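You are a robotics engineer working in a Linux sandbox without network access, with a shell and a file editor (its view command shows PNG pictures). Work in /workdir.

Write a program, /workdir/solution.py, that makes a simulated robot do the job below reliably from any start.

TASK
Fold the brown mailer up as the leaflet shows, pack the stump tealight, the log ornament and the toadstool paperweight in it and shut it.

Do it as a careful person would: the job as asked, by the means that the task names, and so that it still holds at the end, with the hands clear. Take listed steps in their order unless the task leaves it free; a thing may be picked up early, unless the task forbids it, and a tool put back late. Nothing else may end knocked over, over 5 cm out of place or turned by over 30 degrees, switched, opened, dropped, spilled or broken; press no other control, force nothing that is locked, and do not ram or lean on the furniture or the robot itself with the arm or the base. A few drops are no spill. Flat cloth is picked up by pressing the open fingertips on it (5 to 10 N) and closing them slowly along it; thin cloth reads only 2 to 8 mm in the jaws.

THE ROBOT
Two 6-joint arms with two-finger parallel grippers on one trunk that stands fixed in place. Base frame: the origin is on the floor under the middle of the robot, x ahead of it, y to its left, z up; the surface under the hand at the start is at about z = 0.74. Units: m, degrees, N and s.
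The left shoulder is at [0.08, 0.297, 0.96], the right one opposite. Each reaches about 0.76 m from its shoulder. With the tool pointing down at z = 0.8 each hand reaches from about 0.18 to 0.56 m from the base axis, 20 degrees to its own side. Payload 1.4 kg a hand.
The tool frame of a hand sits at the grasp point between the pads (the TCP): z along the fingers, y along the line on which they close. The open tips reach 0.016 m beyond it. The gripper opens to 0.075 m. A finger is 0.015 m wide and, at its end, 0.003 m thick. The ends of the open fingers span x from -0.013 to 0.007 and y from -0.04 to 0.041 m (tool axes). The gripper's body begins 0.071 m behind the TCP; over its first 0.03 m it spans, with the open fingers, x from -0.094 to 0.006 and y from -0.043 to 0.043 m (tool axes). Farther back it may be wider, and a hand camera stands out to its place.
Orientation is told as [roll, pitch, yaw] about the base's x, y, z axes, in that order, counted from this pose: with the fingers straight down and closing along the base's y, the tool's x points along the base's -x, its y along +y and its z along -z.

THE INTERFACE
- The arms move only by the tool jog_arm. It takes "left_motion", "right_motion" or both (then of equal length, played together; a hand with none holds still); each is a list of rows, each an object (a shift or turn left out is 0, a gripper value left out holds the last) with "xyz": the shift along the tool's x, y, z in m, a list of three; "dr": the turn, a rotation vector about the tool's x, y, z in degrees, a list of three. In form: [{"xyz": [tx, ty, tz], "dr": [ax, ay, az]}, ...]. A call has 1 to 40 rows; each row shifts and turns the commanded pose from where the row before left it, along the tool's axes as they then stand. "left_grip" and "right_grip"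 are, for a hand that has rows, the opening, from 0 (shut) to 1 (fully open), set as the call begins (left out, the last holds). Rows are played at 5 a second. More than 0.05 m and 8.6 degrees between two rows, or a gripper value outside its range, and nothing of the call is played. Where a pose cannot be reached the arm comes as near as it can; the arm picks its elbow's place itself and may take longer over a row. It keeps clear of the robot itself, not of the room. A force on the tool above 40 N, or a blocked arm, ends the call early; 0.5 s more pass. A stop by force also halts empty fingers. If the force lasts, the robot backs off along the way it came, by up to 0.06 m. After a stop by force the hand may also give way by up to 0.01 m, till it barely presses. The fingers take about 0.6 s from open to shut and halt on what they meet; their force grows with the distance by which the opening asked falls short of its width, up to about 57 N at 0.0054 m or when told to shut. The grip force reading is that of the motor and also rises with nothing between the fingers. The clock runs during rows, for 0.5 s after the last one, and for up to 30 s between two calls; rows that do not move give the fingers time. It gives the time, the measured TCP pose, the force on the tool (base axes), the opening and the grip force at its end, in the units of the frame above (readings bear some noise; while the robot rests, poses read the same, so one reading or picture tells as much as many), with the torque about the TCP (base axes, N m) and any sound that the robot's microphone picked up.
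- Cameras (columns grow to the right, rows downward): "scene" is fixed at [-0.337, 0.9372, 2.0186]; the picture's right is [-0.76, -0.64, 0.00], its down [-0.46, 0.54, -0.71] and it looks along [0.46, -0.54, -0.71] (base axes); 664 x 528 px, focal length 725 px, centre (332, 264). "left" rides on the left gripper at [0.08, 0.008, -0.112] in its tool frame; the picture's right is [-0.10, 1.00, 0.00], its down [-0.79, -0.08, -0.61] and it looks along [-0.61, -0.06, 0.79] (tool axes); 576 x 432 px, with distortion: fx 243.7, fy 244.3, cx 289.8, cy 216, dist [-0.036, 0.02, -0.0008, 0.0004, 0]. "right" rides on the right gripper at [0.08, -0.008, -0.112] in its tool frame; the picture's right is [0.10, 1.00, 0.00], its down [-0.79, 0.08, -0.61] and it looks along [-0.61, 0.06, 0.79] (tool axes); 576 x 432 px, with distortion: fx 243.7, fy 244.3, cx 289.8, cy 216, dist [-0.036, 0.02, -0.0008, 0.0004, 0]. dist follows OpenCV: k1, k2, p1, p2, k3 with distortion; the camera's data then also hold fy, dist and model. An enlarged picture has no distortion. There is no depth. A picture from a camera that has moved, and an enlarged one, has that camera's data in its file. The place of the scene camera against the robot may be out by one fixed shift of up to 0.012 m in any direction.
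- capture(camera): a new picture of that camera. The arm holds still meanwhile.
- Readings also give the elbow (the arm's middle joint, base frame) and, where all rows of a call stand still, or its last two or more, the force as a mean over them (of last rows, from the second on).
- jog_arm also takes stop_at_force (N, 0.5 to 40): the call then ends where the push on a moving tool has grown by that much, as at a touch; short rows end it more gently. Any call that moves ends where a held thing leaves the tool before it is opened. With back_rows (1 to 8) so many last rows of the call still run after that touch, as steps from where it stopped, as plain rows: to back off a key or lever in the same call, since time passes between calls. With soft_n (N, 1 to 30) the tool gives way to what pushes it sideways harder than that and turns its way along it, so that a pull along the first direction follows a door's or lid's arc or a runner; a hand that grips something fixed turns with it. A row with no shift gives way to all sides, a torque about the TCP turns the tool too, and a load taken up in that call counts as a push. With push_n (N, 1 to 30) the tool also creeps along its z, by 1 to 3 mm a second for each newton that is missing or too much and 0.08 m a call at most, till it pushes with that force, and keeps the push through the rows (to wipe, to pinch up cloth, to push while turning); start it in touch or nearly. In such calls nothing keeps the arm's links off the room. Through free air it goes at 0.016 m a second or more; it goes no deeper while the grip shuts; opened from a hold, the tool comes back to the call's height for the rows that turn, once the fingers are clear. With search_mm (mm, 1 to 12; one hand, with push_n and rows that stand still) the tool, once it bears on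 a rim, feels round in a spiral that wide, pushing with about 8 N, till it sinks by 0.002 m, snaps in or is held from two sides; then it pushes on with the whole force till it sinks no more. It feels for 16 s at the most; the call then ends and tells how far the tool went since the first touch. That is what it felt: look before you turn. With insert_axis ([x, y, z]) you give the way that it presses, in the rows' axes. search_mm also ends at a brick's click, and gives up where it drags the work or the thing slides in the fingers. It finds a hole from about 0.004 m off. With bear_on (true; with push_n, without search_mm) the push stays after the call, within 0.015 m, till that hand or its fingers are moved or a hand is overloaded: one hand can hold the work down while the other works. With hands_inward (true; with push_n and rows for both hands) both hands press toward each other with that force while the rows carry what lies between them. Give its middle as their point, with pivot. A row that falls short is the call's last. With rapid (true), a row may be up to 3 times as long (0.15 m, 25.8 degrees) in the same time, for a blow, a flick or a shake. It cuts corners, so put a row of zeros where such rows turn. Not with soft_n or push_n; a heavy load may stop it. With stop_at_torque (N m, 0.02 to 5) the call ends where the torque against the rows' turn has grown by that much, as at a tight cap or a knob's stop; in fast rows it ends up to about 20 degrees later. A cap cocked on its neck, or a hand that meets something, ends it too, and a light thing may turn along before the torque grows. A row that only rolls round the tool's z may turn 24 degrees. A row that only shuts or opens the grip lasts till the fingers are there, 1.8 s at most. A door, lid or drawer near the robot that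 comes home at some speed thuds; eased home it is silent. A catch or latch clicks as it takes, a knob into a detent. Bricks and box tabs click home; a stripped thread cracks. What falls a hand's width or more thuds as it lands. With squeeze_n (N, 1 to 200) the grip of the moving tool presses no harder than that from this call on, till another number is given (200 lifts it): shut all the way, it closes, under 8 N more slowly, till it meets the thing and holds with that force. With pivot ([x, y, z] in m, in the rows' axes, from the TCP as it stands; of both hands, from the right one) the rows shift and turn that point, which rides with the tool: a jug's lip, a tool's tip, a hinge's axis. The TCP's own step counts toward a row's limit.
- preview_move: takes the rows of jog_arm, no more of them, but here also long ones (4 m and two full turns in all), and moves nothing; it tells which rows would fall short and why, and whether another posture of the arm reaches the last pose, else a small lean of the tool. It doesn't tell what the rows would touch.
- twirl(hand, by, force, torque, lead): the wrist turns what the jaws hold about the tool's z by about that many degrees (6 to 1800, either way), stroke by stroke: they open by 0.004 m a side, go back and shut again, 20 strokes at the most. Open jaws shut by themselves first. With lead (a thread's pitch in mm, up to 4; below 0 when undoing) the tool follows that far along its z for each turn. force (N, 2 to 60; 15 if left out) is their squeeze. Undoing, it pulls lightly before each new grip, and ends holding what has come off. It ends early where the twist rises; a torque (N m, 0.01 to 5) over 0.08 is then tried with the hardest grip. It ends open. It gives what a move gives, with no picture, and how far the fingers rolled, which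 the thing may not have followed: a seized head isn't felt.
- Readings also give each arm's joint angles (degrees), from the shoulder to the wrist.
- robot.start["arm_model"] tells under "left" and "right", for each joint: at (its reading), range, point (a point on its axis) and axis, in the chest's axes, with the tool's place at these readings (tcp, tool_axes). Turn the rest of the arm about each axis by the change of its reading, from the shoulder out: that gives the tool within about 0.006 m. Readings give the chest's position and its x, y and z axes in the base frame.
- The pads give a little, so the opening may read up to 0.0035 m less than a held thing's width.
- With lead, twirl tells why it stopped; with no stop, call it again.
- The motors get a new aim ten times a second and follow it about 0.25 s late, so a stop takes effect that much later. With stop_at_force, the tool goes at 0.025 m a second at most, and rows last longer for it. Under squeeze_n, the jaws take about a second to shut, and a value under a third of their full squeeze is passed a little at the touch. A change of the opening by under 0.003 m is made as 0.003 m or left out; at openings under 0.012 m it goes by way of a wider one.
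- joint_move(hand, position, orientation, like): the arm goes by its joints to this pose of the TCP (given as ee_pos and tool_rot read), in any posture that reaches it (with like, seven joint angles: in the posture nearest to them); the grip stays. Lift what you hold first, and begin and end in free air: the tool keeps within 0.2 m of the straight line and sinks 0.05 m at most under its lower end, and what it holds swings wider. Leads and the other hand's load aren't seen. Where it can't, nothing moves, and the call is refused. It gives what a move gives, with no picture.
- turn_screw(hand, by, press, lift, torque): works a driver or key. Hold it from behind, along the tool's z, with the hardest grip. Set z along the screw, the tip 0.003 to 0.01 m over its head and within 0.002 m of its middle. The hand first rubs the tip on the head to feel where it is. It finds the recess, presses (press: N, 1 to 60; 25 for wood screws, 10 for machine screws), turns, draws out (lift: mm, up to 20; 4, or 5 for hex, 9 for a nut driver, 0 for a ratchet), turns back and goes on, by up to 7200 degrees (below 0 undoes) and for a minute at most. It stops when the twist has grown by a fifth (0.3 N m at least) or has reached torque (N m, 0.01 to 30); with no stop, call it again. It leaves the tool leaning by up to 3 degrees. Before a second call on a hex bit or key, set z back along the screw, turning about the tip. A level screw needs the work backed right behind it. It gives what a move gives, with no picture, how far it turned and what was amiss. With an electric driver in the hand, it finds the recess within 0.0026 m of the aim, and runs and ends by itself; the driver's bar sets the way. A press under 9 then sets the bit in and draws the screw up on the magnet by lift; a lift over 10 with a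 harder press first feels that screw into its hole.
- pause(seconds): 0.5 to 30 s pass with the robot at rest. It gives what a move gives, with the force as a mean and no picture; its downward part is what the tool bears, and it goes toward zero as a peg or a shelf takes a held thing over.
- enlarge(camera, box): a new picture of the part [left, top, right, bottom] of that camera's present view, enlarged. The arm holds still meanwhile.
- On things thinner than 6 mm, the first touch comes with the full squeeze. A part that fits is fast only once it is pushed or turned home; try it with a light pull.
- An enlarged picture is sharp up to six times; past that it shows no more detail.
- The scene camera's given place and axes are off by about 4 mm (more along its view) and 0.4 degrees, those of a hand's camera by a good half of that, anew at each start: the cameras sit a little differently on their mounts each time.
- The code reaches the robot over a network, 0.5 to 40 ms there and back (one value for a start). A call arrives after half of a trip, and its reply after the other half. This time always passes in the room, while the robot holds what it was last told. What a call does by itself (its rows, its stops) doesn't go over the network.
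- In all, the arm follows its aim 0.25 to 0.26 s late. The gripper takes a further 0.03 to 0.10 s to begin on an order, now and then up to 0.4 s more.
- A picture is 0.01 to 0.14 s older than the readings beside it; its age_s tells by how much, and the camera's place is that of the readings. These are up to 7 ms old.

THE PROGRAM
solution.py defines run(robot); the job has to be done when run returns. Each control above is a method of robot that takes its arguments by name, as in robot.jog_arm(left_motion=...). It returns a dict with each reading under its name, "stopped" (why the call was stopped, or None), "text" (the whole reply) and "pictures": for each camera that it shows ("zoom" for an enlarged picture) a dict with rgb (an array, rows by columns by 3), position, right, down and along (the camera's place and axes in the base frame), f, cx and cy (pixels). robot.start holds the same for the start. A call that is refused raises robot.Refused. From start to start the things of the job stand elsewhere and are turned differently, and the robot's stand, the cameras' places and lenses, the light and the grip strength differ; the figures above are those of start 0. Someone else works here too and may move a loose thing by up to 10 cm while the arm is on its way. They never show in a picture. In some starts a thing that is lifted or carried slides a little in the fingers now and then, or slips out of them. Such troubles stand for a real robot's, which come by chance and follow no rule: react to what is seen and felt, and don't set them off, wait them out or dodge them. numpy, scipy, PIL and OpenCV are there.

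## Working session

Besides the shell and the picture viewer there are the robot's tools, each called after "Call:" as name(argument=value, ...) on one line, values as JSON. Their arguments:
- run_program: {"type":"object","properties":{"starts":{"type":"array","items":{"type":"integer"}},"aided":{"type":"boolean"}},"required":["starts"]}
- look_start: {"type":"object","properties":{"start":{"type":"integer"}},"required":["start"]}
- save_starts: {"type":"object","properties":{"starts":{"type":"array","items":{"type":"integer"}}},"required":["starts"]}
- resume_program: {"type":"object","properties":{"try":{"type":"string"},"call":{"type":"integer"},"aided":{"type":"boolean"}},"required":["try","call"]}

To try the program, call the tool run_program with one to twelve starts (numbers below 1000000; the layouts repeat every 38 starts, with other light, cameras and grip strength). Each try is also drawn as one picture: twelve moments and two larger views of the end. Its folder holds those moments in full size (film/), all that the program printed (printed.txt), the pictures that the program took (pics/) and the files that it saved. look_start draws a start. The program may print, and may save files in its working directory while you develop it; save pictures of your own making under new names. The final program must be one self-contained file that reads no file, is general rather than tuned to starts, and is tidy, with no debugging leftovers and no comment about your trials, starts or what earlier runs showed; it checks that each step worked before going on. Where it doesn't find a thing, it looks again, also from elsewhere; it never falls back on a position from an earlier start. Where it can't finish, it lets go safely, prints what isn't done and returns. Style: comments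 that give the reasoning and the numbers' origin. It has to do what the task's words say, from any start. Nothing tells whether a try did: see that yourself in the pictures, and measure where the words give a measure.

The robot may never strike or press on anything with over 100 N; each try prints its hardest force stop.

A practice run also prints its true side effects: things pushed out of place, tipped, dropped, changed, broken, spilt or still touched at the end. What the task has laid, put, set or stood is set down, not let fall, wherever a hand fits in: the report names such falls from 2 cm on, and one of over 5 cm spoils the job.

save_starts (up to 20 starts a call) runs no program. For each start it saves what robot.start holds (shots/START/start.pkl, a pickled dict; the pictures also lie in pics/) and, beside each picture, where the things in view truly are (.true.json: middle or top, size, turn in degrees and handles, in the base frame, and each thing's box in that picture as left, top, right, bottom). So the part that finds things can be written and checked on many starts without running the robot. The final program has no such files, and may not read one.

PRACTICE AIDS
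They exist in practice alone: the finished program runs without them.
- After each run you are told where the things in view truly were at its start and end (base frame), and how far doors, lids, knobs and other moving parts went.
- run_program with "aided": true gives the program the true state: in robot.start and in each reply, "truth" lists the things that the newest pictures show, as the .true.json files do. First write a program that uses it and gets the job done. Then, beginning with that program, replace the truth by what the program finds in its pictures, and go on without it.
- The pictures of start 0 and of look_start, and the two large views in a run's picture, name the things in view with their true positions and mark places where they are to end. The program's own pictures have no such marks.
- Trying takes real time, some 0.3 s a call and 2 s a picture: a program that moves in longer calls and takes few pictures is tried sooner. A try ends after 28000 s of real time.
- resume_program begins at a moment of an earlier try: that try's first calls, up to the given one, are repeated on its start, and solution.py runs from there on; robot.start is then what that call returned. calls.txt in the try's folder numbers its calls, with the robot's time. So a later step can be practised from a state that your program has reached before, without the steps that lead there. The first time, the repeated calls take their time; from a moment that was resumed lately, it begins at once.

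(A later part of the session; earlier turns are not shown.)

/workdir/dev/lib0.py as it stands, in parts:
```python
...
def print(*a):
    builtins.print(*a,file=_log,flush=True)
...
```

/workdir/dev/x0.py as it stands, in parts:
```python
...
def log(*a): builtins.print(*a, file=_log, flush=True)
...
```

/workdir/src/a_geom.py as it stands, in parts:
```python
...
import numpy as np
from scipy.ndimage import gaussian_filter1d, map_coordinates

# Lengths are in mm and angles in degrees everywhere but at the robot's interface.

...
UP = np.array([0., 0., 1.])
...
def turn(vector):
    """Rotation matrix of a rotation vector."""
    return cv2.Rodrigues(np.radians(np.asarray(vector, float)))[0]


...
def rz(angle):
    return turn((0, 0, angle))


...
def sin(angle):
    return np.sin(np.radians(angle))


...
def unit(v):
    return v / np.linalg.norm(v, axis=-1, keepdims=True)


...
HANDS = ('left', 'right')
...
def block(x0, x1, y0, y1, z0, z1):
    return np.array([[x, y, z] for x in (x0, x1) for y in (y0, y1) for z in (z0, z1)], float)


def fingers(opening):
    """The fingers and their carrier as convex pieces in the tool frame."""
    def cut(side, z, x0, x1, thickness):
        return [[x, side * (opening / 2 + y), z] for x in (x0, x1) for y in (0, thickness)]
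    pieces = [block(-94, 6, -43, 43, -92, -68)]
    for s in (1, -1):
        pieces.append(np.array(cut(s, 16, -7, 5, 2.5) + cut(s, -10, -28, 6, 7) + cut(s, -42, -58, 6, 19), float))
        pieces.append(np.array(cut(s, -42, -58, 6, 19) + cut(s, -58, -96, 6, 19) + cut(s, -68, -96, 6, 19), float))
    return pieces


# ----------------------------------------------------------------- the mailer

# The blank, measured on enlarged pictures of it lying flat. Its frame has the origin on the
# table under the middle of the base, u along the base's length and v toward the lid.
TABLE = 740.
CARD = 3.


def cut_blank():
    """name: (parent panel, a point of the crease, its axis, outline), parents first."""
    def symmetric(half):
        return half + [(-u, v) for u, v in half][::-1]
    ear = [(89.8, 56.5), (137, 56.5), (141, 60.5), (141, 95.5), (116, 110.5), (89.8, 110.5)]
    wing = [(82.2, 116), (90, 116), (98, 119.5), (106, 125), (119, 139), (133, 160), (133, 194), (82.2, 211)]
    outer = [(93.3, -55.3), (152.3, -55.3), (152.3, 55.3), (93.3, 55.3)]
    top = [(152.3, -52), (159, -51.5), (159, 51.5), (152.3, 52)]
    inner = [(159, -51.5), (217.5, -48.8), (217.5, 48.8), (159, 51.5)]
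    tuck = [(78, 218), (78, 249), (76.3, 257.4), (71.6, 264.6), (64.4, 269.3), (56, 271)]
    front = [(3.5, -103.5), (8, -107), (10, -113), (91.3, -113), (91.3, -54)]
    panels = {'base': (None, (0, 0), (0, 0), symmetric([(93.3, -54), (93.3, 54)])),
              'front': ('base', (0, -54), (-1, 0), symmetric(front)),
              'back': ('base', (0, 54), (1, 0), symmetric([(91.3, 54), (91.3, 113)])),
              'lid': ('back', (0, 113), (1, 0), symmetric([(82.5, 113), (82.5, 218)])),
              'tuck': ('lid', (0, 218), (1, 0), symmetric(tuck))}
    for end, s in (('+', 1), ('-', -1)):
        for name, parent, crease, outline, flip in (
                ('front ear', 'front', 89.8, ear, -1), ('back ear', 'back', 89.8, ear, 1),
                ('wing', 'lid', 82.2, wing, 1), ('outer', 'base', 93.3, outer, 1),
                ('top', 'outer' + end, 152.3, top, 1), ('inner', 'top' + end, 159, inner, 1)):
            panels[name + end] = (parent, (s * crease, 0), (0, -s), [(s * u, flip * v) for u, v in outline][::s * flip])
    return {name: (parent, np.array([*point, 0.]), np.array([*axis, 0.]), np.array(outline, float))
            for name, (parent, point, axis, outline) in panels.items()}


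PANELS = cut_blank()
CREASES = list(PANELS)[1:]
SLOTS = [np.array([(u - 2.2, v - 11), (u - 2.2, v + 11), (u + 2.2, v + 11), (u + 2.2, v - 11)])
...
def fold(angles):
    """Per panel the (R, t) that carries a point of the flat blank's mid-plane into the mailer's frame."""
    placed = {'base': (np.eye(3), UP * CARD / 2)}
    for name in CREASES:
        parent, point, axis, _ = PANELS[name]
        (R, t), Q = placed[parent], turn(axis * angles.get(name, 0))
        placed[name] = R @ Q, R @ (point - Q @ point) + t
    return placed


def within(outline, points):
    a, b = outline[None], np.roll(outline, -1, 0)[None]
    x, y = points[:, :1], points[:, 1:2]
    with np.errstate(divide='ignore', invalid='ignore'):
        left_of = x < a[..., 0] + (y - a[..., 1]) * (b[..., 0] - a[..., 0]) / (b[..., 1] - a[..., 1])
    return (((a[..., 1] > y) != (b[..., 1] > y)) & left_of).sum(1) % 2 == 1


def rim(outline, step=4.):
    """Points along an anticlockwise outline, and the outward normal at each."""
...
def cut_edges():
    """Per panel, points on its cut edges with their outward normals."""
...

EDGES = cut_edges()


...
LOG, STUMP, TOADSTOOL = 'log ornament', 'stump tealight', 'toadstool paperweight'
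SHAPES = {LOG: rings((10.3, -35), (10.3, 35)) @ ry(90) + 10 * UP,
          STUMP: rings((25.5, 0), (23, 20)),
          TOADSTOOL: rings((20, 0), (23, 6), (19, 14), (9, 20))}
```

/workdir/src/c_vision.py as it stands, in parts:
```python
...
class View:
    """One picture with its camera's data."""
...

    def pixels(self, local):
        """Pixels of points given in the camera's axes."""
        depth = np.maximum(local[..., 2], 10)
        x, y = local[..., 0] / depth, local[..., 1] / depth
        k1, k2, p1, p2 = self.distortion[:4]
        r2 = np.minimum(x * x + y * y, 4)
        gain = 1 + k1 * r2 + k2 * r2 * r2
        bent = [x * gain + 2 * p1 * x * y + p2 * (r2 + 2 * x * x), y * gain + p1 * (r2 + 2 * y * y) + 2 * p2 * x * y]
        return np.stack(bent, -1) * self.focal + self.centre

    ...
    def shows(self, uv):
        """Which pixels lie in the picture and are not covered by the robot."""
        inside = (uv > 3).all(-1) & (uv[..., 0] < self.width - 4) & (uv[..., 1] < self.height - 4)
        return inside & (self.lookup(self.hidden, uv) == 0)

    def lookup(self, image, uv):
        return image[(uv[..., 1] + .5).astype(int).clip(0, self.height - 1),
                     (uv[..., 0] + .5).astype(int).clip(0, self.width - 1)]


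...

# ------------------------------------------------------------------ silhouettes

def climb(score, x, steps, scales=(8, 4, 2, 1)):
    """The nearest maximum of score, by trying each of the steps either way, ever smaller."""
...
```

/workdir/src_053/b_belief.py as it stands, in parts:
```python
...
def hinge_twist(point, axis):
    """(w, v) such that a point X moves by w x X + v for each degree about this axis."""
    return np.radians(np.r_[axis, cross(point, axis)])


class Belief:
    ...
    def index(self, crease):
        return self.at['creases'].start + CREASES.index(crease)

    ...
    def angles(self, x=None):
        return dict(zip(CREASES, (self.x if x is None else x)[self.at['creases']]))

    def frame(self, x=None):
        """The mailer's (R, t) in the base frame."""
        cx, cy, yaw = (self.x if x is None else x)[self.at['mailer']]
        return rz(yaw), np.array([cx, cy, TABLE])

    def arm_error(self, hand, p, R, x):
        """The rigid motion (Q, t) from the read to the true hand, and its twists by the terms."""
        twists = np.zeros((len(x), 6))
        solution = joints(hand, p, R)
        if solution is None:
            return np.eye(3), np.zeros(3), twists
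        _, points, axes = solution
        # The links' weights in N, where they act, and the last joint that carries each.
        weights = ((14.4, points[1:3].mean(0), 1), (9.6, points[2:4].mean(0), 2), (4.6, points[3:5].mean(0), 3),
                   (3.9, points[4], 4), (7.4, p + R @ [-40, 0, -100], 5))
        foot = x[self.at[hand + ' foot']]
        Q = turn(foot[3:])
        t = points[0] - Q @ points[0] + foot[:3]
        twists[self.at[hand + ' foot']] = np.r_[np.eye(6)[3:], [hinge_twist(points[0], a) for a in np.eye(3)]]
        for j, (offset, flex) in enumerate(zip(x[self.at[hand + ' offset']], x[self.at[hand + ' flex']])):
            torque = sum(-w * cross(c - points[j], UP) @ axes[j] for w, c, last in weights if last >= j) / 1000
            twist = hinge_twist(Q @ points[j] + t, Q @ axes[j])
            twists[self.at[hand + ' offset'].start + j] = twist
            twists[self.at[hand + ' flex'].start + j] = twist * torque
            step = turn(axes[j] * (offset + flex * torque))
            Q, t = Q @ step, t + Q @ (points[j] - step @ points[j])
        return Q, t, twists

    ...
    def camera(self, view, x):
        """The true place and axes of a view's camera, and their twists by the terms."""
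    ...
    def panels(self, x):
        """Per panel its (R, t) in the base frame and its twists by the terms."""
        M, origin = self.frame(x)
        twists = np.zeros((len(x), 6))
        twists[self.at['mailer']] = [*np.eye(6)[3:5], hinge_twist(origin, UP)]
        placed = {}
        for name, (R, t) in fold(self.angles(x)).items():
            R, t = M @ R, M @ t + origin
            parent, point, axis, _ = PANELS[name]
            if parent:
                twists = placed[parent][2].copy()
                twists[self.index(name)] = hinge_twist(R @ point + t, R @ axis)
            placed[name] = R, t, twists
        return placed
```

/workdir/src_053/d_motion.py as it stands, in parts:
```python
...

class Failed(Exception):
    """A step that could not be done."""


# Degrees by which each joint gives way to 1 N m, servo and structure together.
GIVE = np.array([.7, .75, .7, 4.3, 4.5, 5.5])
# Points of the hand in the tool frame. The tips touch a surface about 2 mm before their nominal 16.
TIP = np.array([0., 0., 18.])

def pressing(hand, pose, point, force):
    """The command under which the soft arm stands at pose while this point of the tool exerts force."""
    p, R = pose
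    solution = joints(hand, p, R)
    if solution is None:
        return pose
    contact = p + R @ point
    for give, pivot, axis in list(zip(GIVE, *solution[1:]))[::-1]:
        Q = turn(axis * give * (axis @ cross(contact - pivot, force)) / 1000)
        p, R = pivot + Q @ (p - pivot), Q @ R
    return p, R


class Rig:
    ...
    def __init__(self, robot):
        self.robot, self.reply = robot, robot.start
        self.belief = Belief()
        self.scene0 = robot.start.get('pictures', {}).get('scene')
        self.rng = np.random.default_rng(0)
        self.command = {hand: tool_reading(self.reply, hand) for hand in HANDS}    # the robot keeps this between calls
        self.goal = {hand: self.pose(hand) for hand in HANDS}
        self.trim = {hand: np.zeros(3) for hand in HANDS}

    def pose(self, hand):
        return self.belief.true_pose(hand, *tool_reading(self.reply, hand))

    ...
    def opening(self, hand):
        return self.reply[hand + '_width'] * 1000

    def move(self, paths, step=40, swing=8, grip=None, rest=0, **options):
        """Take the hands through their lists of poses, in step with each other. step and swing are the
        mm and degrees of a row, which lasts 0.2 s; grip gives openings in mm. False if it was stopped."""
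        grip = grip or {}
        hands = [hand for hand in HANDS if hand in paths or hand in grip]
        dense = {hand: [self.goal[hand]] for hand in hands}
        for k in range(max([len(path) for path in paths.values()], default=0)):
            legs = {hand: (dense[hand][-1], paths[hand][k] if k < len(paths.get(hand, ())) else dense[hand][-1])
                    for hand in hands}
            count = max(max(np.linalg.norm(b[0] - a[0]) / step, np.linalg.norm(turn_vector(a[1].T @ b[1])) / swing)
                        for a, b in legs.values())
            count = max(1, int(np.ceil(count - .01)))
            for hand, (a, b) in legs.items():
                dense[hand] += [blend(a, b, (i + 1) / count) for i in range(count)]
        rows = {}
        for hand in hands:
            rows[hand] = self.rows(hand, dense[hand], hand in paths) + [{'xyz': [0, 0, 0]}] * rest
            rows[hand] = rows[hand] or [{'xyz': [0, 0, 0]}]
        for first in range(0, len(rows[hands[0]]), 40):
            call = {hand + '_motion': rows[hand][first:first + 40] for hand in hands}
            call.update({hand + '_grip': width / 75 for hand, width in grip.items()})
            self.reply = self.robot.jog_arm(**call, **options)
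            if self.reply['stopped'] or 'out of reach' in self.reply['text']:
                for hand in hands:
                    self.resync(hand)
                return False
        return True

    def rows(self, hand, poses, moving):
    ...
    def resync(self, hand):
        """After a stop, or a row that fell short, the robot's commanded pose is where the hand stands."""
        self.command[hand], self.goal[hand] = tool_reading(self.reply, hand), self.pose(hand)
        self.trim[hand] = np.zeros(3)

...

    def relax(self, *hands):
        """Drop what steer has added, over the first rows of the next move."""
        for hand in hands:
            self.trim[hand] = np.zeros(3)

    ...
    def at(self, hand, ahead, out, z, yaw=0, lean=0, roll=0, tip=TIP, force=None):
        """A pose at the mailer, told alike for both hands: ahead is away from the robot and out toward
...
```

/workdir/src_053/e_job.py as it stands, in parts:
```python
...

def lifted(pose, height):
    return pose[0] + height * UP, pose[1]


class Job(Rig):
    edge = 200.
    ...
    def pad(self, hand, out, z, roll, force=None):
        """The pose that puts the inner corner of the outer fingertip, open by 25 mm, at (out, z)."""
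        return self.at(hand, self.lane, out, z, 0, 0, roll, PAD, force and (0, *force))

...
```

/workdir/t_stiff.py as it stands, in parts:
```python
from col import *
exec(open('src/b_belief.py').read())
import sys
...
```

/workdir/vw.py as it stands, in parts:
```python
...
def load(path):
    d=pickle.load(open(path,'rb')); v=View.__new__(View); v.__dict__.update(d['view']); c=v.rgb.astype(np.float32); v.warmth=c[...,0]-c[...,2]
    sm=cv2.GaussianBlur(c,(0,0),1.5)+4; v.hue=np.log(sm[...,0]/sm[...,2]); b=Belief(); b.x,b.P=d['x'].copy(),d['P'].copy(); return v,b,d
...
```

```bash
cd /workdir && W=200 ./L 044 . | tail -34; W=200 ./L 045 . | head -44
```

```text
320s roll_side:179 | outer+:90 inner+:118 fe+:90 top+:47 be+:89 fe-:89 front:90 outer-:38 be-:80 top-:7 back:85 (412,-5,-91,0)
321s roll_side:180 R (-4,91,85)>(-1,90,85) F(-1,1,2) w35 | inner+:77 fe-:89 front:90 top+:32 fe+:89 outer+:52 be+:86 outer-:38 be-:80 top-:7 (413,-5,-91,0)
324s roll_side:181 | inner+:77 fe-:89 front:90 top+:32 fe+:89 outer+:52 be+:86 outer-:38 be-:80 top-:7 (413,-5,-91,0)
325s roll_side:182 R (-4,89,64)>(0,89,69) F(0,-1,0) w0 | inner+:84 fe-:89 front:90 fe+:89 top+:33 outer+:50 be+:86 outer-:38 be-:80 top-:7 (413,-5,-91,0)
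327s roll_side:183 R (-71,127,6)>(-7,88,62) F(2,1,-21) w0 | inner+:86 fe-:89 fe+:89 front:90 top+:33 outer+:53 be+:95 outer-:38 be-:80 top-:7 (413,-5,-91,0)
330s roll_side:184 R (-40,190,140)>(-41,190,139) F(1,1,0) w0 | fe-:89 front:90 outer-:38 be-:80 top-:7 inner-:24 back:83 top+:32 inner+:77 fe+:89 (413,-6,-91,0)
MARK side+ 184
   need 80 {'outer+': None} fe-:89 front:90 outer-:38 be-:80 top-:7 inner-:24 back:83 top+:32 inner+:77 fe+:89
332s brace:186 L (-54,45,27)>(-52,43,29) F(0,1,0) w2 | fe-:89 front:89 outer-:38 be-:80 top-:7 inner-:24 back:83 top+:32 inner+:77 fe+:89 (413,-6,-91,0)
333s unclamp:187 | fe-:89 front:84 outer-:38 be-:80 top-:7 inner-:24 back:83 top+:32 inner+:77 fe+:89 (413,-6,-91,0)
334s unclamp:188 L (-50,170,140)>(-51,169,137) F(-2,1,0) w30 | inner-:24 top-:7 top+:32 inner+:77 fe-:89 outer-:38 outer+:52 fe+:89 be-:80 (413,-6,-91,0)
337s clamp:189 R (-57,60,95)>(-58,63,97) F(1,0,-1) w40 | inner+:77 fe+:89 inner-:24 top+:32 front:84 outer+:52 be+:86 top-:7 (413,-6,-91,0)
338s clamp:190 R (-54,45,27)>(-53,44,31) F(0,-1,0) w40 | fe+:89 front:84 inner+:86 outer+:46 be+:86 top+:34 inner-:24 back:83 top-:7 fe-:89 (413,-6,-91,0)
341s clamp:191 | fe+:89 front:90 inner+:78 outer+:44 be+:86 inner-:23 top+:32 back:81 top-:7 fe-:89 (413,-6,-90,0)
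343s brace:192 R (-100,90,-21)>(-54,47,28) F(1,-1,-20) w2 | fe+:89 front:90 inner+:78 outer+:44 be+:86 inner-:23 top+:32 back:81 top-:7 fe-:89 (413,-6,-90,0)
346s roll_side:193 L (0,194,54)>(2,195,57) F(0,-1,-2) w58 | fe+:89 front:90 inner-:23 top-:7 inner+:78 outer+:44 be+:86 top+:32 outer-:38 back:81 be-:80 (413,-6,-90,0)
351s roll_side:194 L (-9,109,20)>(0,98,31) F(0,1,-1) w58 | outer-:89 top-:43 inner-:108 fe-:89 fe+:89 be-:89 front:90 inner+:78 outer+:44 be+:86 top+:32 (414,-6,-90,0)
352s roll_side:195 L (-6,97,10)>(0,90,15) F(0,1,-1) w40 | outer-:90 inner-:121 fe-:90 top-:39 fe+:89 be-:90 front:90 inner+:77 outer+:44 be+:86 top+:32 (414,-6,-90,0)
356s roll_side:196 | outer-:90 inner-:122 fe-:90 top-:57 fe+:89 be-:90 front:90 inner+:77 outer+:44 be+:86 top+:32 (414,-6,-90,0)
357s brace:197 R (-107,86,-26)>(-54,45,27) F(2,-6,-24) w2 | outer-:90 inner-:121 fe-:90 top-:58 fe+:89 be-:90 front:90 inner+:77 outer+:44 be+:86 top+:32 (414,-6,-90,0)
359s roll_side:198 L (-47,163,-16)>(0,100,13) F(1,5,-9) w14 | outer-:90 inner-:120 fe-:90 top-:59 fe+:89 be-:90 front:90 inner+:76 outer+:44 be+:86 top+:32 (414,-5,-90,0)
360s roll_side:199 L (-70,182,-30)>(-2,103,11) F(0,8,-13) w14 | outer-:90 inner-:119 fe-:90 top-:60 fe+:89 be-:90 front:90 inner+:76 outer+:44 be+:86 top+:32 (414,-5,-90,0)
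362s roll_side:200 L (0,95,18)>(1,93,11) F(3,-3,3) w14 | outer-:90 inner-:119 fe-:90 top-:60 fe+:89 be-:90 front:90 inner+:76 outer+:44 be+:86 top+:32 (414,-5,-91,0)
363s brace:201 R (-100,90,-21)>(-53,47,27) F(1,-2,-19) w2 | outer-:90 inner-:119 fe-:90 top-:60 fe+:89 be-:90 front:90 inner+:76 outer+:44 be+:86 top+:32 (414,-5,-91,0)
364s roll_side:202 | outer-:90 fe-:90 inner-:116 top-:53 fe+:89 be-:90 front:90 inner+:76 outer+:44 be+:86 top+:32 (414,-5,-91,0)
365s roll_side:203 L (-4,91,85)>(-1,91,82) F(0,-1,0) w35 | inner-:71 fe+:89 front:90 top-:33 fe-:89 outer-:52 be-:80 inner+:76 outer+:43 be+:86 (414,-5,-91,0)
368s roll_side:204 | inner-:73 fe+:89 front:90 fe-:89 top-:34 outer-:41 be-:80 inner+:76 outer+:43 be+:86 (414,-5,-91,0)
369s roll_side:205 L (-4,89,64)>(-1,88,70) F(0,0,-2) w0 | inner-:85 fe+:89 front:90 fe-:89 top-:36 be-:80 outer-:38 inner+:76 outer+:43 be+:86 (414,-5,-91,0)
371s roll_side:206 L (-72,126,5)>(-2,92,67) F(1,0,-21) w0 | inner-:85 fe+:89 front:90 fe-:89 top-:36 be-:84 outer-:40 inner+:76 outer+:43 be+:86 (414,-5,-91,0)
374s roll_side:207 L (-40,190,140)>(-40,192,137) F(-1,0,1) w0 | fe+:89 front:90 inner+:76 outer+:43 be+:86 top+:32 back:80 inner-:71 top-:33 fe-:89 (414,-5,-91,0)
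376s brace:208 R (-54,45,27)>(-50,44,31) F(-1,1,0) w2 | fe+:89 front:90 inner+:76 outer+:43 be+:86 top+:32 back:80 inner-:71 top-:33 fe-:89 (414,-5,-91,0)
377s unclamp:209 | fe+:89 front:84 inner+:76 outer+:43 be+:86 top+:32 back:80 inner-:71 top-:33 fe-:89 (414,-5,-91,0)
378s unclamp:210 R (-50,170,140)>(-48,170,139) F(-1,0,0) w30 | inner+:76 top+:32 inner-:71 top-:33 fe+:89 outer+:43 outer-:41 fe-:89 be+:86 (414,-5,-91,0)
MARK sides 211
== /workdir/runs/045_start22
290s clamp:164 L (-54,45,27)>(-54,45,28) F(2,-1,-1) w40 | fe-:89 front:69 outer-:40 top-:7 be-:80 inner+:27 inner-:24 back:63 fe+:89 top+:6 be+:86 outer+:33 (412,-4,-90,0)
293s clamp:165 | fe-:89 front:89 outer-:40 top-:7 be-:80 inner+:27 inner-:24 back:65 fe+:89 top+:6 be+:86 (413,-3,-90,0)
295s brace:166 L (-100,89,-21)>(-53,49,26) F(3,-3,-19) w2 | fe-:89 front:89 outer-:40 top-:7 be-:80 inner+:27 inner-:24 back:65 fe+:89 top+:6 be+:86 (413,-3,-90,0)
297s upright:167 R (130,105,108)>(133,107,114) F(-1,0,0) w0 | fe-:89 front:89 outer-:40 top-:7 be-:80 inner-:24 be+:86 back:66 inner+:27 (413,-3,-90,0)
299s upright:168 R (46,105,108)>(56,107,111) F(-3,0,1) w0 | wing+:12 fe-:89 front:91 inner+:27 outer-:38 be-:87 be+:86 top+:6 top-:7 outer+:33 back:91 inner-:24 (413,-3,-90,2)
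301s upright:169 R (20,190,135)>(23,190,134) F(2,1,0) w0 | fe-:89 front:89 outer-:38 inner+:27 be-:80 top-:7 inner-:24 top+:6 back:84 fe+:89 (413,-3,-90,0)
302s crease_top:170 R (0,154,60)>(1,155,61) F(-1,-1,1) w0 | inner+:28 top+:7 fe-:89 front:89 outer+:35 outer-:38 fe+:89 be+:86 be-:80 top-:7 inner-:24 (413,-3,-90,0)
304s crease_top:171 R (-8,78,76)>(-1,82,78) F(1,-4,0) w0 | top+:13 inner+:37 fe-:89 front:89 outer+:90 fe+:90 be+:90 outer-:38 be-:80 top-:7 inner-:24 (413,-3,-90,0)
305s crease_top:172 R (-16,73,63)>(-1,77,75) F(0,-3,-4) w0 | top+:21 inner+:49 fe-:89 front:89 outer+:90 fe+:92 be+:91 outer-:38 be-:80 top-:7 inner-:24 (413,-3,-90,0)
306s crease_top:173 R (-32,75,33)>(-7,69,60) F(-1,1,-7) w0 | top+:48 inner+:65 fe+:90 outer+:90 fe-:89 front:89 be+:90 outer-:38 be-:80 top-:7 back:84 (413,-3,-90,0)
308s crease_top:174 R (-52,87,-2)>(-8,67,53) F(0,0,-13) w0 | top+:88 inner+:34 fe+:90 outer+:90 fe-:89 front:89 be+:90 outer-:38 be-:80 top-:7 back:84 (413,-3,-90,0)
309s crease_top:175 R (-80,105,-34)>(-11,67,50) F(2,-3,-23) w0 | top+:90 inner+:32 fe+:90 outer+:90 fe-:89 front:89 be+:90 outer-:38 be-:80 top-:7 back:84 (413,-3,-90,0)
312s crease_top:176 R (0,215,100)>(1,215,100) F(1,1,0) w0 | fe-:89 front:89 outer-:38 be-:80 top-:7 top+:48 inner-:24 inner+:31 back:84 outer+:50 fe+:89 (413,-3,-90,0)
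MARK top+ 176
313s roll_side:177 R (0,166,75)>(3,165,77) F(-1,0,0) w58 | fe-:89 front:89 top+:48 inner+:31 outer-:38 outer+:50 be-:80 top-:7 fe+:89 be+:86 inner-:24 (413,-3,-90,0)
318s roll_side:178 R (-9,109,20)>(1,89,33) F(1,2,-1) w58 | inner+:76 top+:64 outer+:86 fe+:89 fe-:89 be+:89 front:89 outer-:37 be-:80 top-:7 back:87 (413,-3,-90,0)
318s roll_side:179 R (-6,98,12)>(1,90,17) F(2,-2,-2) w40 | outer+:89 inner+:76 fe+:89 top+:87 be+:89 fe-:89 front:89 outer-:37 be-:80 top-:7 back:86 (413,-3,-90,0)
323s roll_side:180 | outer+:90 inner+:111 fe+:90 top+:69 be+:90 fe-:89 front:89 outer-:37 be-:80 top-:7 back:86 (413,-3,-90,0)
324s brace:181 L (-111,86,-29)>(-53,48,26) F(0,-6,-25) w2 | outer+:90 inner+:111 fe+:90 top+:69 be+:90 fe-:89 front:89 outer-:37 be-:80 top-:7 back:86 (413,-3,-90,0)
326s roll_side:182 R (-23,148,1)>(1,97,16) F(1,5,-4) w13 | outer+:90 inner+:111 fe+:90 top+:69 be+:90 fe-:89 front:89 outer-:37 be-:80 top-:7 back:86 (413,-3,-90,0)
327s roll_side:183 R (-26,154,0)>(0,104,14) F(1,5,-4) w27 | outer+:90 inner+:106 fe+:90 top+:74 be+:90 fe-:89 front:89 outer-:37 be-:80 top-:7 back:86 (413,-3,-90,0)
329s roll_side:184 R (-40,170,-8)>(0,105,11) F(1,5,-5) w27 | outer+:90 inner+:105 fe+:90 top+:75 be+:90 fe-:89 front:89 outer-:37 be-:80 top-:7 back:86 (413,-4,-90,0)
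330s roll_side:185 R (-52,181,-16)>(-3,108,7) F(0,8,-10) w27 | outer+:90 inner+:104 fe+:90 top+:76 be+:90 fe-:89 front:89 outer-:37 be-:80 top-:7 back:86 (413,-6,-91,0)
330s roll_side:186 R (-61,185,-23)>(-3,108,7) F(1,7,-13) w27 | outer+:90 inner+:104 fe+:90 top+:76 be+:90 fe-:89 front:89 outer-:37 be-:80 top-:7 back:86 (413,-6,-91,0)
332s roll_side:187 R (0,98,16)>(3,96,13) F(2,0,2) w26 | outer+:90 inner+:103 fe+:90 top+:76 be+:90 fe-:89 front:89 outer-:37 be-:80 top-:7 back:86 (413,-6,-91,0)
333s brace:188 L (-100,89,-21)>(-52,48,26) F(2,-1,-18) w2 | outer+:90 inner+:103 fe+:90 top+:76 be+:90 fe-:89 front:89 outer-:37 be-:80 top-:7 back:86 (413,-6,-91,0)
334s roll_side:189 R (0,90,18)>(1,90,17) F(-1,2,1) w35 | inner+:103 outer+:90 fe+:90 top+:76 be+:90 fe-:89 front:89 outer-:37 be-:80 top-:7 back:85 (413,-6,-91,0)
335s roll_side:190 R (-4,91,85)>(-3,90,83) F(0,0,2) w35 | top+:76 fe-:89 front:89 inner+:103 outer+:90 fe+:90 be+:90 outer-:37 be-:80 top-:7 (413,-6,-91,0)
338s roll_side:191 | top+:76 fe-:89 front:89 inner+:103 outer+:90 fe+:90 be+:90 outer-:37 be-:80 top-:7 (413,-6,-91,0)
339s roll_side:192 R (-4,89,64)>(-1,87,68) F(2,-1,-1) w0 | top+:76 fe-:89 inner+:103 outer+:90 front:89 fe+:90 be+:90 outer-:37 be-:80 top-:7 (413,-6,-91,0)
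   #193 jog_arm 8 heard: click, click
341s roll_side:193 R (-71,127,6)>(-7,89,60) F(0,0,-20) w0 | top+:94 fe-:89 inner+:86 outer+:90 fe+:90 front:89 be+:90 outer-:36 be-:81 top-:7 (413,-6,-91,0)
344s roll_side:194 R (-40,190,140)>(-38,189,140) F(-2,1,0) w0 | fe-:89 front:89 outer-:36 be-:81 top-:7 inner-:24 back:87 top+:93 fe+:90 (413,-6,-91,0)
MARK side+ 194
   need 80 {'inner+': None} fe-:89 front:89 outer-:36 be-:81 top-:7 inner-:24 back:87 top+:93 fe+:90
346s brace:196 L (-54,45,27)>(-52,43,28) F(2,-1,0) w2 | fe-:89 front:89 outer-:36 be-:81 top-:7 inner-:24 back:87 top+:93 fe+:90 (413,-6,-91,0)
347s unclamp:197 | fe-:89 front:89 outer-:36 be-:81 top-:7 inner-:24 back:87 top+:93 fe+:90 (413,-6,-91,0)
348s unclamp:198 L (-50,170,140)>(-51,171,139) F(0,0,2) w30 | inner-:24 top-:7 top+:93 fe-:89 outer-:36 fe+:90 outer+:90 inner+:87 be-:81 be+:89 (413,-6,-91,0)
351s clamp:199 R (-57,60,95)>(-56,61,97) F(0,1,0) w40 | top+:93 fe+:90 inner+:87 outer+:90 inner-:24 front:89 be+:89 top-:7 fe-:89 (413,-6,-91,0)
352s clamp:200 R (-54,45,27)>(-52,44,30) F(1,-2,0) w40 | fe+:90 front:89 inner+:87 top+:93 outer+:90 be+:89 inner-:24 back:87 top-:7 (413,-6,-91,0)
355s clamp:201 | fe+:90 front:90 inner+:87 top+:93 outer+:90 be+:89 inner-:23 back:87 top-:7 (414,-5,-91,0)
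357s brace:202 R (-100,90,-21)>(-52,48,26) F(2,-2,-20) w2 | fe+:90 front:90 inner+:87 top+:93 outer+:90 be+:89 inner-:23 back:87 top-:7 (414,-6,-91,0)
360s crease_top:203 L (0,154,60)>(0,156,61) F(-1,-1,0) w0 | inner-:24 top-:7 fe+:90 front:90 inner+:87 top+:93 outer+:90 outer-:37 fe-:89 be-:81 be+:89 (414,-5,-91,0)
```

```bash
cd /workdir && cat > t3.py <<'E'
exec(open('t_things.py').read().split("def one")[0])
S=pickle.load(open(f'shots/3/start.pkl','rb')); v=View('scene',S['pictures']['scene'],S)
def hit(u,z):
    d=v.axes@np.r_[(np.array(u)-v.centre)/v.focal,1]; return v.position+d*(z-v.position[2])/d[2]
for z in (860,880,900,920): print(z,hit((214,365),z),hit((31,335),z),hit((343,60),z))
for z in (820,840,860): print(z,hit((213,393),z))
E
python3 t3.py; grep -h "body\|itself\|trunk\|chest" runs/01*/log.txt runs/01*/printed.txt 2>/dev/null | cut -c1-200 | sort | uniq | head -8
```

```text
860 [ 179.2 -432.3  860. ] [ -66.6 -433.5  860. ] [171.6 442.3 860. ]
880 [ 187. -447.  880.] [ -50.7 -448.1  880. ] [179.7 399.  880. ]
900 [ 194.9 -461.6  900. ] [ -34.8 -462.7  900. ] [187.8 355.7 900. ]
920 [ 202.7 -476.2  920. ] [ -18.9 -477.3  920. ] [195.9 312.4 920. ]
820 [ 177.2 -445.4  820. ]
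840 [ 184.6 -458.7  840. ]
860 [ 192.  -472.1  860. ]
   #32 jog_arm 12 right hand out of reach, approached as far as the arm can: row 2 (row 2: the arm would meet the robot's body; short by 0.005 m and 2.0 degrees)
   #34 jog_arm 10 right hand out of reach, approached as far as the arm can: row 8 (row 8: the arm would meet the robot's body; short by 0.011 m and 0.0 degrees)
   #35 jog_arm 12 right hand out of reach, approached as far as the arm can: row 1 (row 1: the arm would meet the robot's body; short by 0.008 m and 0.0 degrees)
   #37 jog_arm 11 right hand out of reach, approached as far as the arm can: row 9 (row 9: the arm would meet the robot's body; short by 0.01 m and 0.0 degrees)
   #38 jog_arm 13 right hand out of reach, approached as far as the arm can: row 1 (row 1: the arm would meet the robot's body; short by 0.008 m and 0.0 degrees)
   #40 jog_arm 13 right hand out of reach, approached as far as the arm can: row 11 (row 11: the arm would meet the robot's body; short by 0.01 m and 0.0 degrees)
   #41 jog_arm 14 right hand out of reach, approached as far as the arm can: row 1 (row 1: the arm would meet the robot's body; short by 0.009 m and 0.0 degrees)
   #43 jog_arm 14 right hand out of reach, approached as far as the arm can: row 12 (row 12: the arm would meet the robot's body; short by 0.009 m and 0.0 degrees)
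```

```bash
cd /workdir && df -h . | tail -1; du -sh runs; ls runs/021_start22/pics | head -12; ls runs/048*/pics | head; ls runs/048*/; head -5 runs/048*/calls.txt
```

```text
/dev/vda        252G  2.4G   79G   3% /
793M	runs
000_left.json
000_left.png
000_right.json
000_right.png
000_scene.json
000_scene.png
002_scene.json
002_scene.png
003_zoom.json
003_zoom.png
005_left.json
005_left.png
331_zoom.json
331_zoom.png
332_left.json
332_left.png
333_right.json
333_right.png
377_zoom.json
377_zoom.png
calls.txt
film
film.png
log.txt
mark_entered.pkl
mark_folded.pkl
mark_lowered.pkl
mark_shut.pkl
mark_tuck.pkl
pics
printed.txt
solution.py
states.pkl
view278.pkl
view279.pkl
view280.pkl
1 2.2 s jog_arm
2 2.2 s capture
3 2.6 s enlarge
4 4.7 s jog_arm
5 4.7 s capture
```

```bash
cd /workdir && python3 - <<'E'
p='src/a_geom.py'; s=open(p).read()
s=s.replace('''from scipy.ndimage import gaussian_filter1d, map_coordinates
''','''from scipy.ndimage import gaussian_filter1d, map_coordinates
from scipy.spatial import cKDTree
''')
s=s.replace('''    panels = {'base': (None, (0, 0), (0, 0), symmetric''','''    # The base has no crease of its own; its angle tells how far it is tipped up about the back one.
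    panels = {'base': (None, (0, 54), (-1, 0), symmetric''')
s=s.replace("CREASES = list(PANELS)[1:]","CREASES = list(PANELS)")
s=s.replace('''    placed = {'base': (np.eye(3), UP * CARD / 2)}
    for name in CREASES:
        parent, point, axis, _ = PANELS[name]
        (R, t), Q = placed[parent], turn(axis * angles.get(name, 0))
''','''    placed = {}
    for name, (parent, point, axis, _) in PANELS.items():
        (R, t), Q = placed.get(parent, (np.eye(3), UP * CARD / 2)), turn(axis * angles.get(name, 0))
''')
s=s.replace('''EDGES = cut_edges()
''','''def face_points(outline, step=10):
    """Points all over a panel."""
    grid = np.stack(np.meshgrid(*map(np.arange, outline.min(0), outline.max(0), (step, step))), -1).reshape(-1, 2)
    return np.pad(np.r_[rim(outline, step)[0], grid[within(outline, grid)]], ((0, 0), (0, 1)))


EDGES = cut_edges()
FACES = {name: face_points(outline) for name, (*_, outline) in PANELS.items()}
''')
s=s.replace('''    return pieces

''','''    return pieces


def hand_points(opening):
    """Points all over the hand, its camera and its wrist in the tool frame."""
    pieces = fingers(opening) + [block(68, 105, -22, 22, -140, -100), block(-74, -14, -30, 30, -200, -92)]
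    return np.unique(np.concatenate([(piece[:, None] + piece[None]).reshape(-1, 3) / 2 for piece in pieces]), axis=0)


def off_chest(points):
    """Distance to the slab that carries the arms, as the scene camera shows it."""
    return np.linalg.norm(np.maximum(abs(points - (55, 0, 835)) - (122, 440, 30), 0), axis=-1).min()

''',1)
open(p,'w').write(s)

p='src/b_belief.py'; s=open(p).read()
s=s.replace('''        twists = np.zeros((len(x), 6))
        twists[self.at['mailer']] = [*np.eye(6)[3:5], hinge_twist(origin, UP)]
''','''        slide = np.zeros((len(x), 6))
        slide[self.at['mailer']] = [*np.eye(6)[3:5], hinge_twist(origin, UP)]
''')
s=s.replace('''            if parent:
                twists = placed[parent][2].copy()
                twists[self.index(name)] = hinge_twist(R @ point + t, R @ axis)
''','''            twists = (placed[parent][2] if parent else slide).copy()
            twists[self.index(name)] = hinge_twist(R @ point + t, R @ axis)
''')
open(p,'w').write(s)

p='src/c_vision.py'; s=open(p).read()
s=s[:s.index('\n\n# ------------------------------------------------------------------ silhouettes')]
s+='''

# ----------------------------------------------------------------- silhouettes

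CELL = 5.
GRID = np.stack(np.meshgrid(np.arange(100, 950, CELL), np.arange(-750, 750, CELL), indexing='ij'), -1)
HUE_STEP = .72      # from the table to the card; a colour cast shifts both alike


def disc(radius):
    cells = np.arange(-(radius // CELL), radius // CELL + 1) * CELL
    return (np.hypot(*np.meshgrid(cells, cells)) <= radius).astype(np.uint8)


def climb(score, x, steps):
    """The nearest maximum of score, by trying each of the steps either way, ever smaller."""
    best = score(x)
    for scale in (8, 4, 2, 1):
        for _ in range(12):
            before = best
            for step in np.r_[steps, -steps]:
                trial = score(x + scale * step)
                if trial > best:
                    best, x = trial, x + scale * step
            if best == before:
                break
    return x


def laid(points, place):
    """Points of a thing's own frame in the base frame, for the thing at (x, y, yaw) on the table."""
    return points @ rz(place[2]).T + (*place[:2], TABLE)


def card_outlines(place, angles):
    return [laid(PANELS[name][3] @ R[:, :2].T + t, place) for name, (R, t) in fold(angles).items()]


def card_points(place, angles):
    return laid(np.concatenate([FACES[name] @ R.T + t for name, (R, t) in fold(angles).items()]), place)


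class Sight:
    """A view read by regions. Unlike edges, these lead back from far off and tell a flap that
    stands from one that lies; so regions serve to find and to check, and edges to measure."""

    def __init__(self, belief, view, card_hue, table=None):
        self.view = view
        self.eye, self.axes, _ = belief.camera(view, belief.x)
        # The tone is 0 for the table and 1 for card. The grey robot and the white leaflet lie between
        # and count neither way; nor does what lies off the table, where floor and wall look like card.
        self.tone = 1 + (view.hue - card_hue) / HUE_STEP
        self.valid = view.hidden == 0
        if table is not None:
            self.valid &= self.mask([table]) > 0
        self.evidence = (np.interp(self.tone, (.2, .35, .5, .7), (-1, 0, 0, 1)) * self.valid).astype(np.float32)

    def pixels(self, points):
        return self.view.pixels((points - self.eye) @ self.axes)

    def mask(self, outlines, convex=False):
        mask = np.zeros_like(self.view.hidden)
        for outline in outlines:
            corners = (16 * self.pixels(outline)).clip(-1e6, 1e6).astype(np.int32)
            cv2.fillPoly(mask, [cv2.convexHull(corners) if convex else corners], 1, shift=4)
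        return mask

    def scale(self, point):
        """mm per pixel at a point."""
        return np.linalg.norm(point - self.eye) / self.view.focal[0]

    def cover(self, outlines, convex=False):
        """The pixels of card less those of table that the outlines cover."""
        mask = self.mask(outlines, convex)
        return cv2.mean(self.evidence, mask)[0] * cv2.countNonZero(mask)

    def on_grid(self, image, z=0):
        """An image as it falls on the cells of GRID at this height, and which cells it shows from above 25 degrees."""
        points = np.dstack([GRID, np.full(GRID.shape[:2], TABLE + z)])
        uv = self.pixels(points)
        seen = self.view.shows(uv) & ((points - self.eye) @ self.axes[:, 2] > 20) & (unit(self.eye - points)[..., 2] > sin(25))
        return self.view.lookup(image, uv), seen


def card_hue(belief, view):
    """The card's hue in a view that the belief fits; the upper part, as an arm may cover some of it."""
    sight = Sight(belief, view, 0)
    card = sight.mask(card_outlines(belief.x[belief.at['mailer']], belief.angles())) > 0
    return np.percentile(view.hue[card & sight.valid], 70) - .01


def map_table(sights, place):
    """From views of the blank at place: the table top's outline, and for each y of GRID the x at which
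    the free top ends, at the leaflet's foot or else at the wall."""
    bare = np.zeros(GRID.shape[:2], np.uint8)
    for sight in sights:
        tone, seen = sight.on_grid(sight.tone)
        bare |= seen & (tone < .2)
    bare = cv2.morphologyEx(bare, cv2.MORPH_OPEN, disc(10))
    blank = np.zeros_like(bare)
    for outline in card_outlines(place, {}):
        cv2.fillPoly(blank, [np.round((outline[:, :2] - GRID[0, 0]) / CELL)[:, ::-1].astype(np.int32)], 1)
    # Close the holes that the blank and the things leave; other blue things in the room stay apart.
    labels = cv2.connectedComponents(cv2.morphologyEx(bare | blank, cv2.MORPH_CLOSE, disc(45), borderValue=0))[1]
    top = labels == np.median(labels[blank > 0])
    corners = cv2.convexHull(GRID[top & (bare > 0)].astype(np.float32))[:, 0]
    outline = np.pad(rim(corners.astype(float), 20)[0], ((0, 0), (0, 1)), constant_values=TABLE)
    return outline, np.where(~top & (GRID[..., 0] > 520), GRID[..., 0], GRID[-1, 0, 0]).min(0)


def find_things(sight, mailer):
    """name: (quality, (x, y, yaw)) for the things that a view shows on the table beside the mailer's outlines."""
    view = sight.view
    known = sight.valid & (cv2.dilate(sight.mask(mailer), np.ones((7, 7))) == 0)
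    sight.evidence = sight.evidence * known
    # Each thing fills a disc of 8 mm radius, and none reaches a ring of 50 mm.
    evidence, seen = sight.on_grid(sight.evidence, 10)
    core, around = (cv2.filter2D(evidence * seen, -1, kernel / kernel.sum()) for kernel in (disc(8), disc(55) - np.pad(disc(45), 2)))
    promise = np.where((core > .5) & (around < -.3), core - around, 0)
    found = {}
    for _ in range(8):
        if promise.max() == 0:
            break
        spot = GRID[np.unravel_index(promise.argmax(), promise.shape)]
        promise[np.linalg.norm(GRID - spot, axis=-1) < 40] = 0
        fits = {name: fit_thing(sight, known, name, spot) for name in SHAPES}
        name = max(fits, key=lambda name: fits[name][0])
        if name != LOG and fits[name][0] > 0:       # the two round ones differ by their colour
            inside = sight.mask([laid(SHAPES[name], fits[name][1])], True) > 0
            name = TOADSTOOL if np.median(view.redness()[inside]) > .35 else STUMP
        if fits[name][0] > found.get(name, (.55,))[0]:
            found[name] = fits[name]
    return found


def fit_thing(sight, known, name, spot):
    """How well a thing's silhouette stands out from the table near spot (1 at best), and its place."""
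    def cover(place):
        return sight.cover([laid(SHAPES[name], place)], True)
    place = max((np.r_[spot, yaw] for yaw in range(0, 180 if name == LOG else 1, 20)), key=cover)
    place = climb(cover, place, np.diag([.8, .8, 1.5])[:3 if name == LOG else 2])
    inside = sight.mask([laid(SHAPES[name], place)], True)
    width = 2 * round(8 / sight.scale(np.r_[spot, TABLE])) + 1
    border = (cv2.dilate(inside, np.ones((width, width))) > inside) & known
    if sight.view.shows(sight.pixels(laid(SHAPES[name], place))).mean() < .8 or not border.any():
        return 0, place
    return (sight.evidence[inside > 0].mean() - sight.evidence[border].mean()) / 2, place
'''
s=s.replace('''    def pixels(self, local):
        """Pixels of points given in the camera's axes."""
''','''    def redness(self):
        """About 0 for card, wood and grey, and well above for the toadstool's cap."""
        colour = np.log(cv2.GaussianBlur(self.rgb.astype(np.float32), (0, 0), 1) + 4)
        return colour[..., 0] + colour[..., 2] - 2 * colour[..., 1]

    def pixels(self, local):
        """Pixels of points given in the camera's axes."""
''')
open(p,'w').write(s)

p='src/d_motion.py'; s=open(p).read()
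s=s.replace('''class Failed(Exception):
    """A step that could not be done."""
''','''class Failed(Exception):
    """A step that could not be done."""


class Missed(Exception):
    """An attempt that went wrong on the way: a move was stopped, or the fingers are empty."""
''')
s=s.replace('''mm and degrees of a row, which lasts 0.2 s; grip gives openings in mm. False if it was stopped."""''','''mm and degrees of a row, which lasts 0.2 s; grip gives openings in mm."""''')
s=s.replace('''            if self.reply['stopped'] or 'out of reach' in self.reply['text']:
                for hand in hands:
                    self.resync(hand)
                return False
        return True
''','''            self.clicks += self.reply['text'].partition('heard:')[2].count('click')
            if self.reply['stopped'] or 'out of reach' in self.reply['text']:
                for hand in hands:
                    self.resync(hand)
                raise Missed
''')
s=s.replace('''        self.trim = {hand: np.zeros(3) for hand in HANDS}

''','''        self.trim = {hand: np.zeros(3) for hand in HANDS}
        self.clicks = 0

''')
s=s.replace('''def pressing(''','''def lifted(pose, height):
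    return pose[0] + height * UP, pose[1]


def pressing(''',1)
s=s.replace('''    def relax(self''','''    def pinch(self, hand, squeeze, least, most, rest=5):
        """Shut the fingers and make sure, by their opening in mm, that they hold what they should."""
        self.move({}, grip={hand: 0}, rest=rest, squeeze_n=squeeze)
        if not least < self.opening(hand) < most:
            raise Missed

    def relax(self''')
open(p,'w').write(s)
E
grep -h "w0 \|w1 " runs/045*/log.txt | head -2 | cut -c1-100; grep -h "pinch" runs/04[78]*/log.txt runs/031*/log.txt | cut -c1-80; grep -h "_width" runs/045*/printed.txt | head -2; W=200 ./L 047 . | head -24; W=200 ./L 048 . | head -8
```

```text
297s upright:167 R (130,105,108)>(133,107,114) F(-1,0,0) w0 | fe-:89 front:89 outer-:40 top-:7 be-:8
299s upright:168 R (46,105,108)>(56,107,111) F(-3,0,1) w0 | wing+:12 fe-:89 front:91 inner+:27 outer
   wing pinch 6.3
   wing pinch 5.8999999999999995
   tuck pinch 2.4
   tuck pinch 2.1
157s pinched R (30,-54,30)>(31,-52,28) F(0,0,0) w2 | front:88 fe-:-29 back:81 fe
== /workdir/runs/047_start22
   see 233 scene 0.48 moved [3.6 3.2 0.1] err inner+:4 outer-:-4 top-:-5
   see 234 left 0.47 moved [-0.7 -0.2 -0. ] err inner+:4 outer-:-3 top-:-5 inner-:3
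   see 235 right 0.59 moved [ 0.1 -0.2 -0. ] err top+:-3 inner+:4 outer-:-3 top-:-5 inner-:3
[424.4   2.2 -90.4] front:90 back:90 fe+:96 be+:96 outer+:87 top+:90 inner+:90 fe-:89 be-:90 outer-:87 top-:88 inner-:89
408s clamp:236 L (-54,60,95)>(-55,66,97) F(2,-2,1) w40 | top-:94 inner-:86 outer-:90 front:90 back:89 top+:93 outer+:90 (413,-2,-90,0)
410s clamp:237 L (-54,45,27)>(-53,47,32) F(0,0,0) w40 | front:90 inner-:86 top-:94 outer-:90 back:89 inner+:87 top+:93 outer+:90 (413,-2,-90,0)
412s clamp:238 | front:90 inner-:86 outer-:90 top-:94 back:89 inner+:87 top+:93 outer+:90 (415,-2,-90,0)
414s brace:239 L (-100,89,-21)>(-53,51,28) F(1,-2,-20) w2 | front:90 inner-:86 outer-:90 top-:94 back:89 inner+:87 top+:93 outer+:90 (415,-2,-90,0)
417s wing:240 R (108,116,101)>(110,115,100) F(-4,-1,0) w58 | front:90 inner-:86 outer-:90 top-:94 back:89 top+:92 outer+:90 inner+:87 (415,-2,-90,0)
418s wing:241 R (66,111,98)>(79,114,100) F(-4,-2,0) w58 | wing+:9 front:91 inner-:86 outer-:90 top-:94 top+:92 outer+:90 inner+:87 back:91 lid:2 (415,-2,-90,1)
419s wing:242 R (51,100,101)>(70,110,101) F(0,-2,-1) w58 | wing+:19 front:91 inner-:86 outer-:90 top-:94 top+:92 outer+:90 inner+:87 back:91 lid:4 (415,-2,-90,2)
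420s wing:243 R (51,100,101)>(62,107,101) F(-4,-3,0) w58 | wing+:36 front:91 inner-:86 outer-:90 top-:94 top+:92 outer+:90 inner+:87 back:91 lid:4 (415,-2,-91,2)
421s wing:244 R (45,84,104)>(49,90,100) F(-3,-3,1) w58 | wing+:79 front:91 inner-:86 outer-:90 top-:94 top+:92 outer+:90 inner+:87 lid:3 back:91 (415,-2,-90,2)
422s wing:245 R (51,67,106)>(46,68,103) F(-3,-2,0) w58 | wing+:113 front:90 inner-:86 top+:92 outer-:90 top-:94 inner+:87 outer+:90 back:90 (415,-2,-90,0)
423s wing:246 R (51,67,106)>(49,70,106) F(5,0,0) w58 | wing+:114 front:90 inner-:86 outer-:90 top-:94 top+:92 inner+:87 outer+:90 back:90 (415,-2,-90,0)
424s wing:247 R (51,67,106)>(51,74,101) F(2,-1,0) w58 | wing+:108 front:90 inner-:86 outer-:90 top-:94 top+:92 inner+:87 outer+:90 back:90 (415,-2,-90,0)
425s wing:248 R (63,56,108)>(60,66,101) F(2,-1,0) w58 | wing+:125 front:90 inner-:86 outer-:90 top-:94 top+:92 lid:-2 inner+:87 outer+:90 back:90 (415,-2,-90,0)
425s wing:249 R (63,56,108)>(56,59,100) F(0,-1,0) w58 | wing+:130 front:90 inner-:86 outer-:90 top-:94 top+:92 inner+:87 outer+:90 back:90 (415,-2,-90,0)
426s wing:250 R (53,52,102)>(51,54,98) F(-1,-1,1) w58 | wing+:132 front:90 inner-:86 outer-:90 top-:94 top+:92 inner+:87 outer+:90 back:90 (415,-2,-90,0)
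432s wing:251 | wing+:172 front:90 inner-:86 outer-:90 top-:93 top+:92 inner+:87 outer+:90 back:90 (415,-2,-90,0)
   wing pinch 6.3
433s wing:252 | wing+:137 front:90 inner-:86 outer-:90 top-:93 top+:92 inner+:87 outer+:90 back:90 (415,-2,-90,0)
436s wing:253 R (-20,200,135)>(-15,200,137) F(-1,1,0) w58 | front:90 inner-:86 outer-:90 top-:93 back:90 wing+:95 top+:92 inner+:87 outer+:90 (416,-2,-90,0)
== /workdir/runs/048_start22
   see 278 scene 0.47 moved [ 2.4  1.  -0. ] err be+:7 inner+:3 outer-:-3 top-:-5
   see 279 left 0.28 moved [0. 0. 0.] err outer-:-3 top-:-5
   see 280 right 0.59 moved [ 0.1 -0.4 -0. ] err top+:-3 outer-:-3 top-:-5
[426.9   2.8 -90.5] front:90 back:90 fe+:96 be+:96 wing+:93 outer+:87 top+:89 inner+:91 fe-:88 be-:90 wing-:93 outer-:87 top-:88 inner-:88
478s pin:281 L (0,91,82)>(-1,94,84) F(0,-1,1) w16 | top-:93 wing-:95 outer-:90 inner-:86 front:90 back:90 wing+:95 top+:92 outer+:90 (415,-2,-90,0)
479s pin:282 L (0,91,68)>(1,93,71) F(1,0,-1) w0 | top-:93 outer-:90 inner-:86 wing-:95 front:90 back:90 wing+:95 top+:92 outer+:90 (415,-2,-90,0)
480s pin:283 L (0,91,68)>(1,92,68) F(-1,-1,0) w0 | top-:93 outer-:90 inner-:86 wing-:95 front:90 back:90 wing+:95 top+:92 outer+:90 (415,-2,-90,0)
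```

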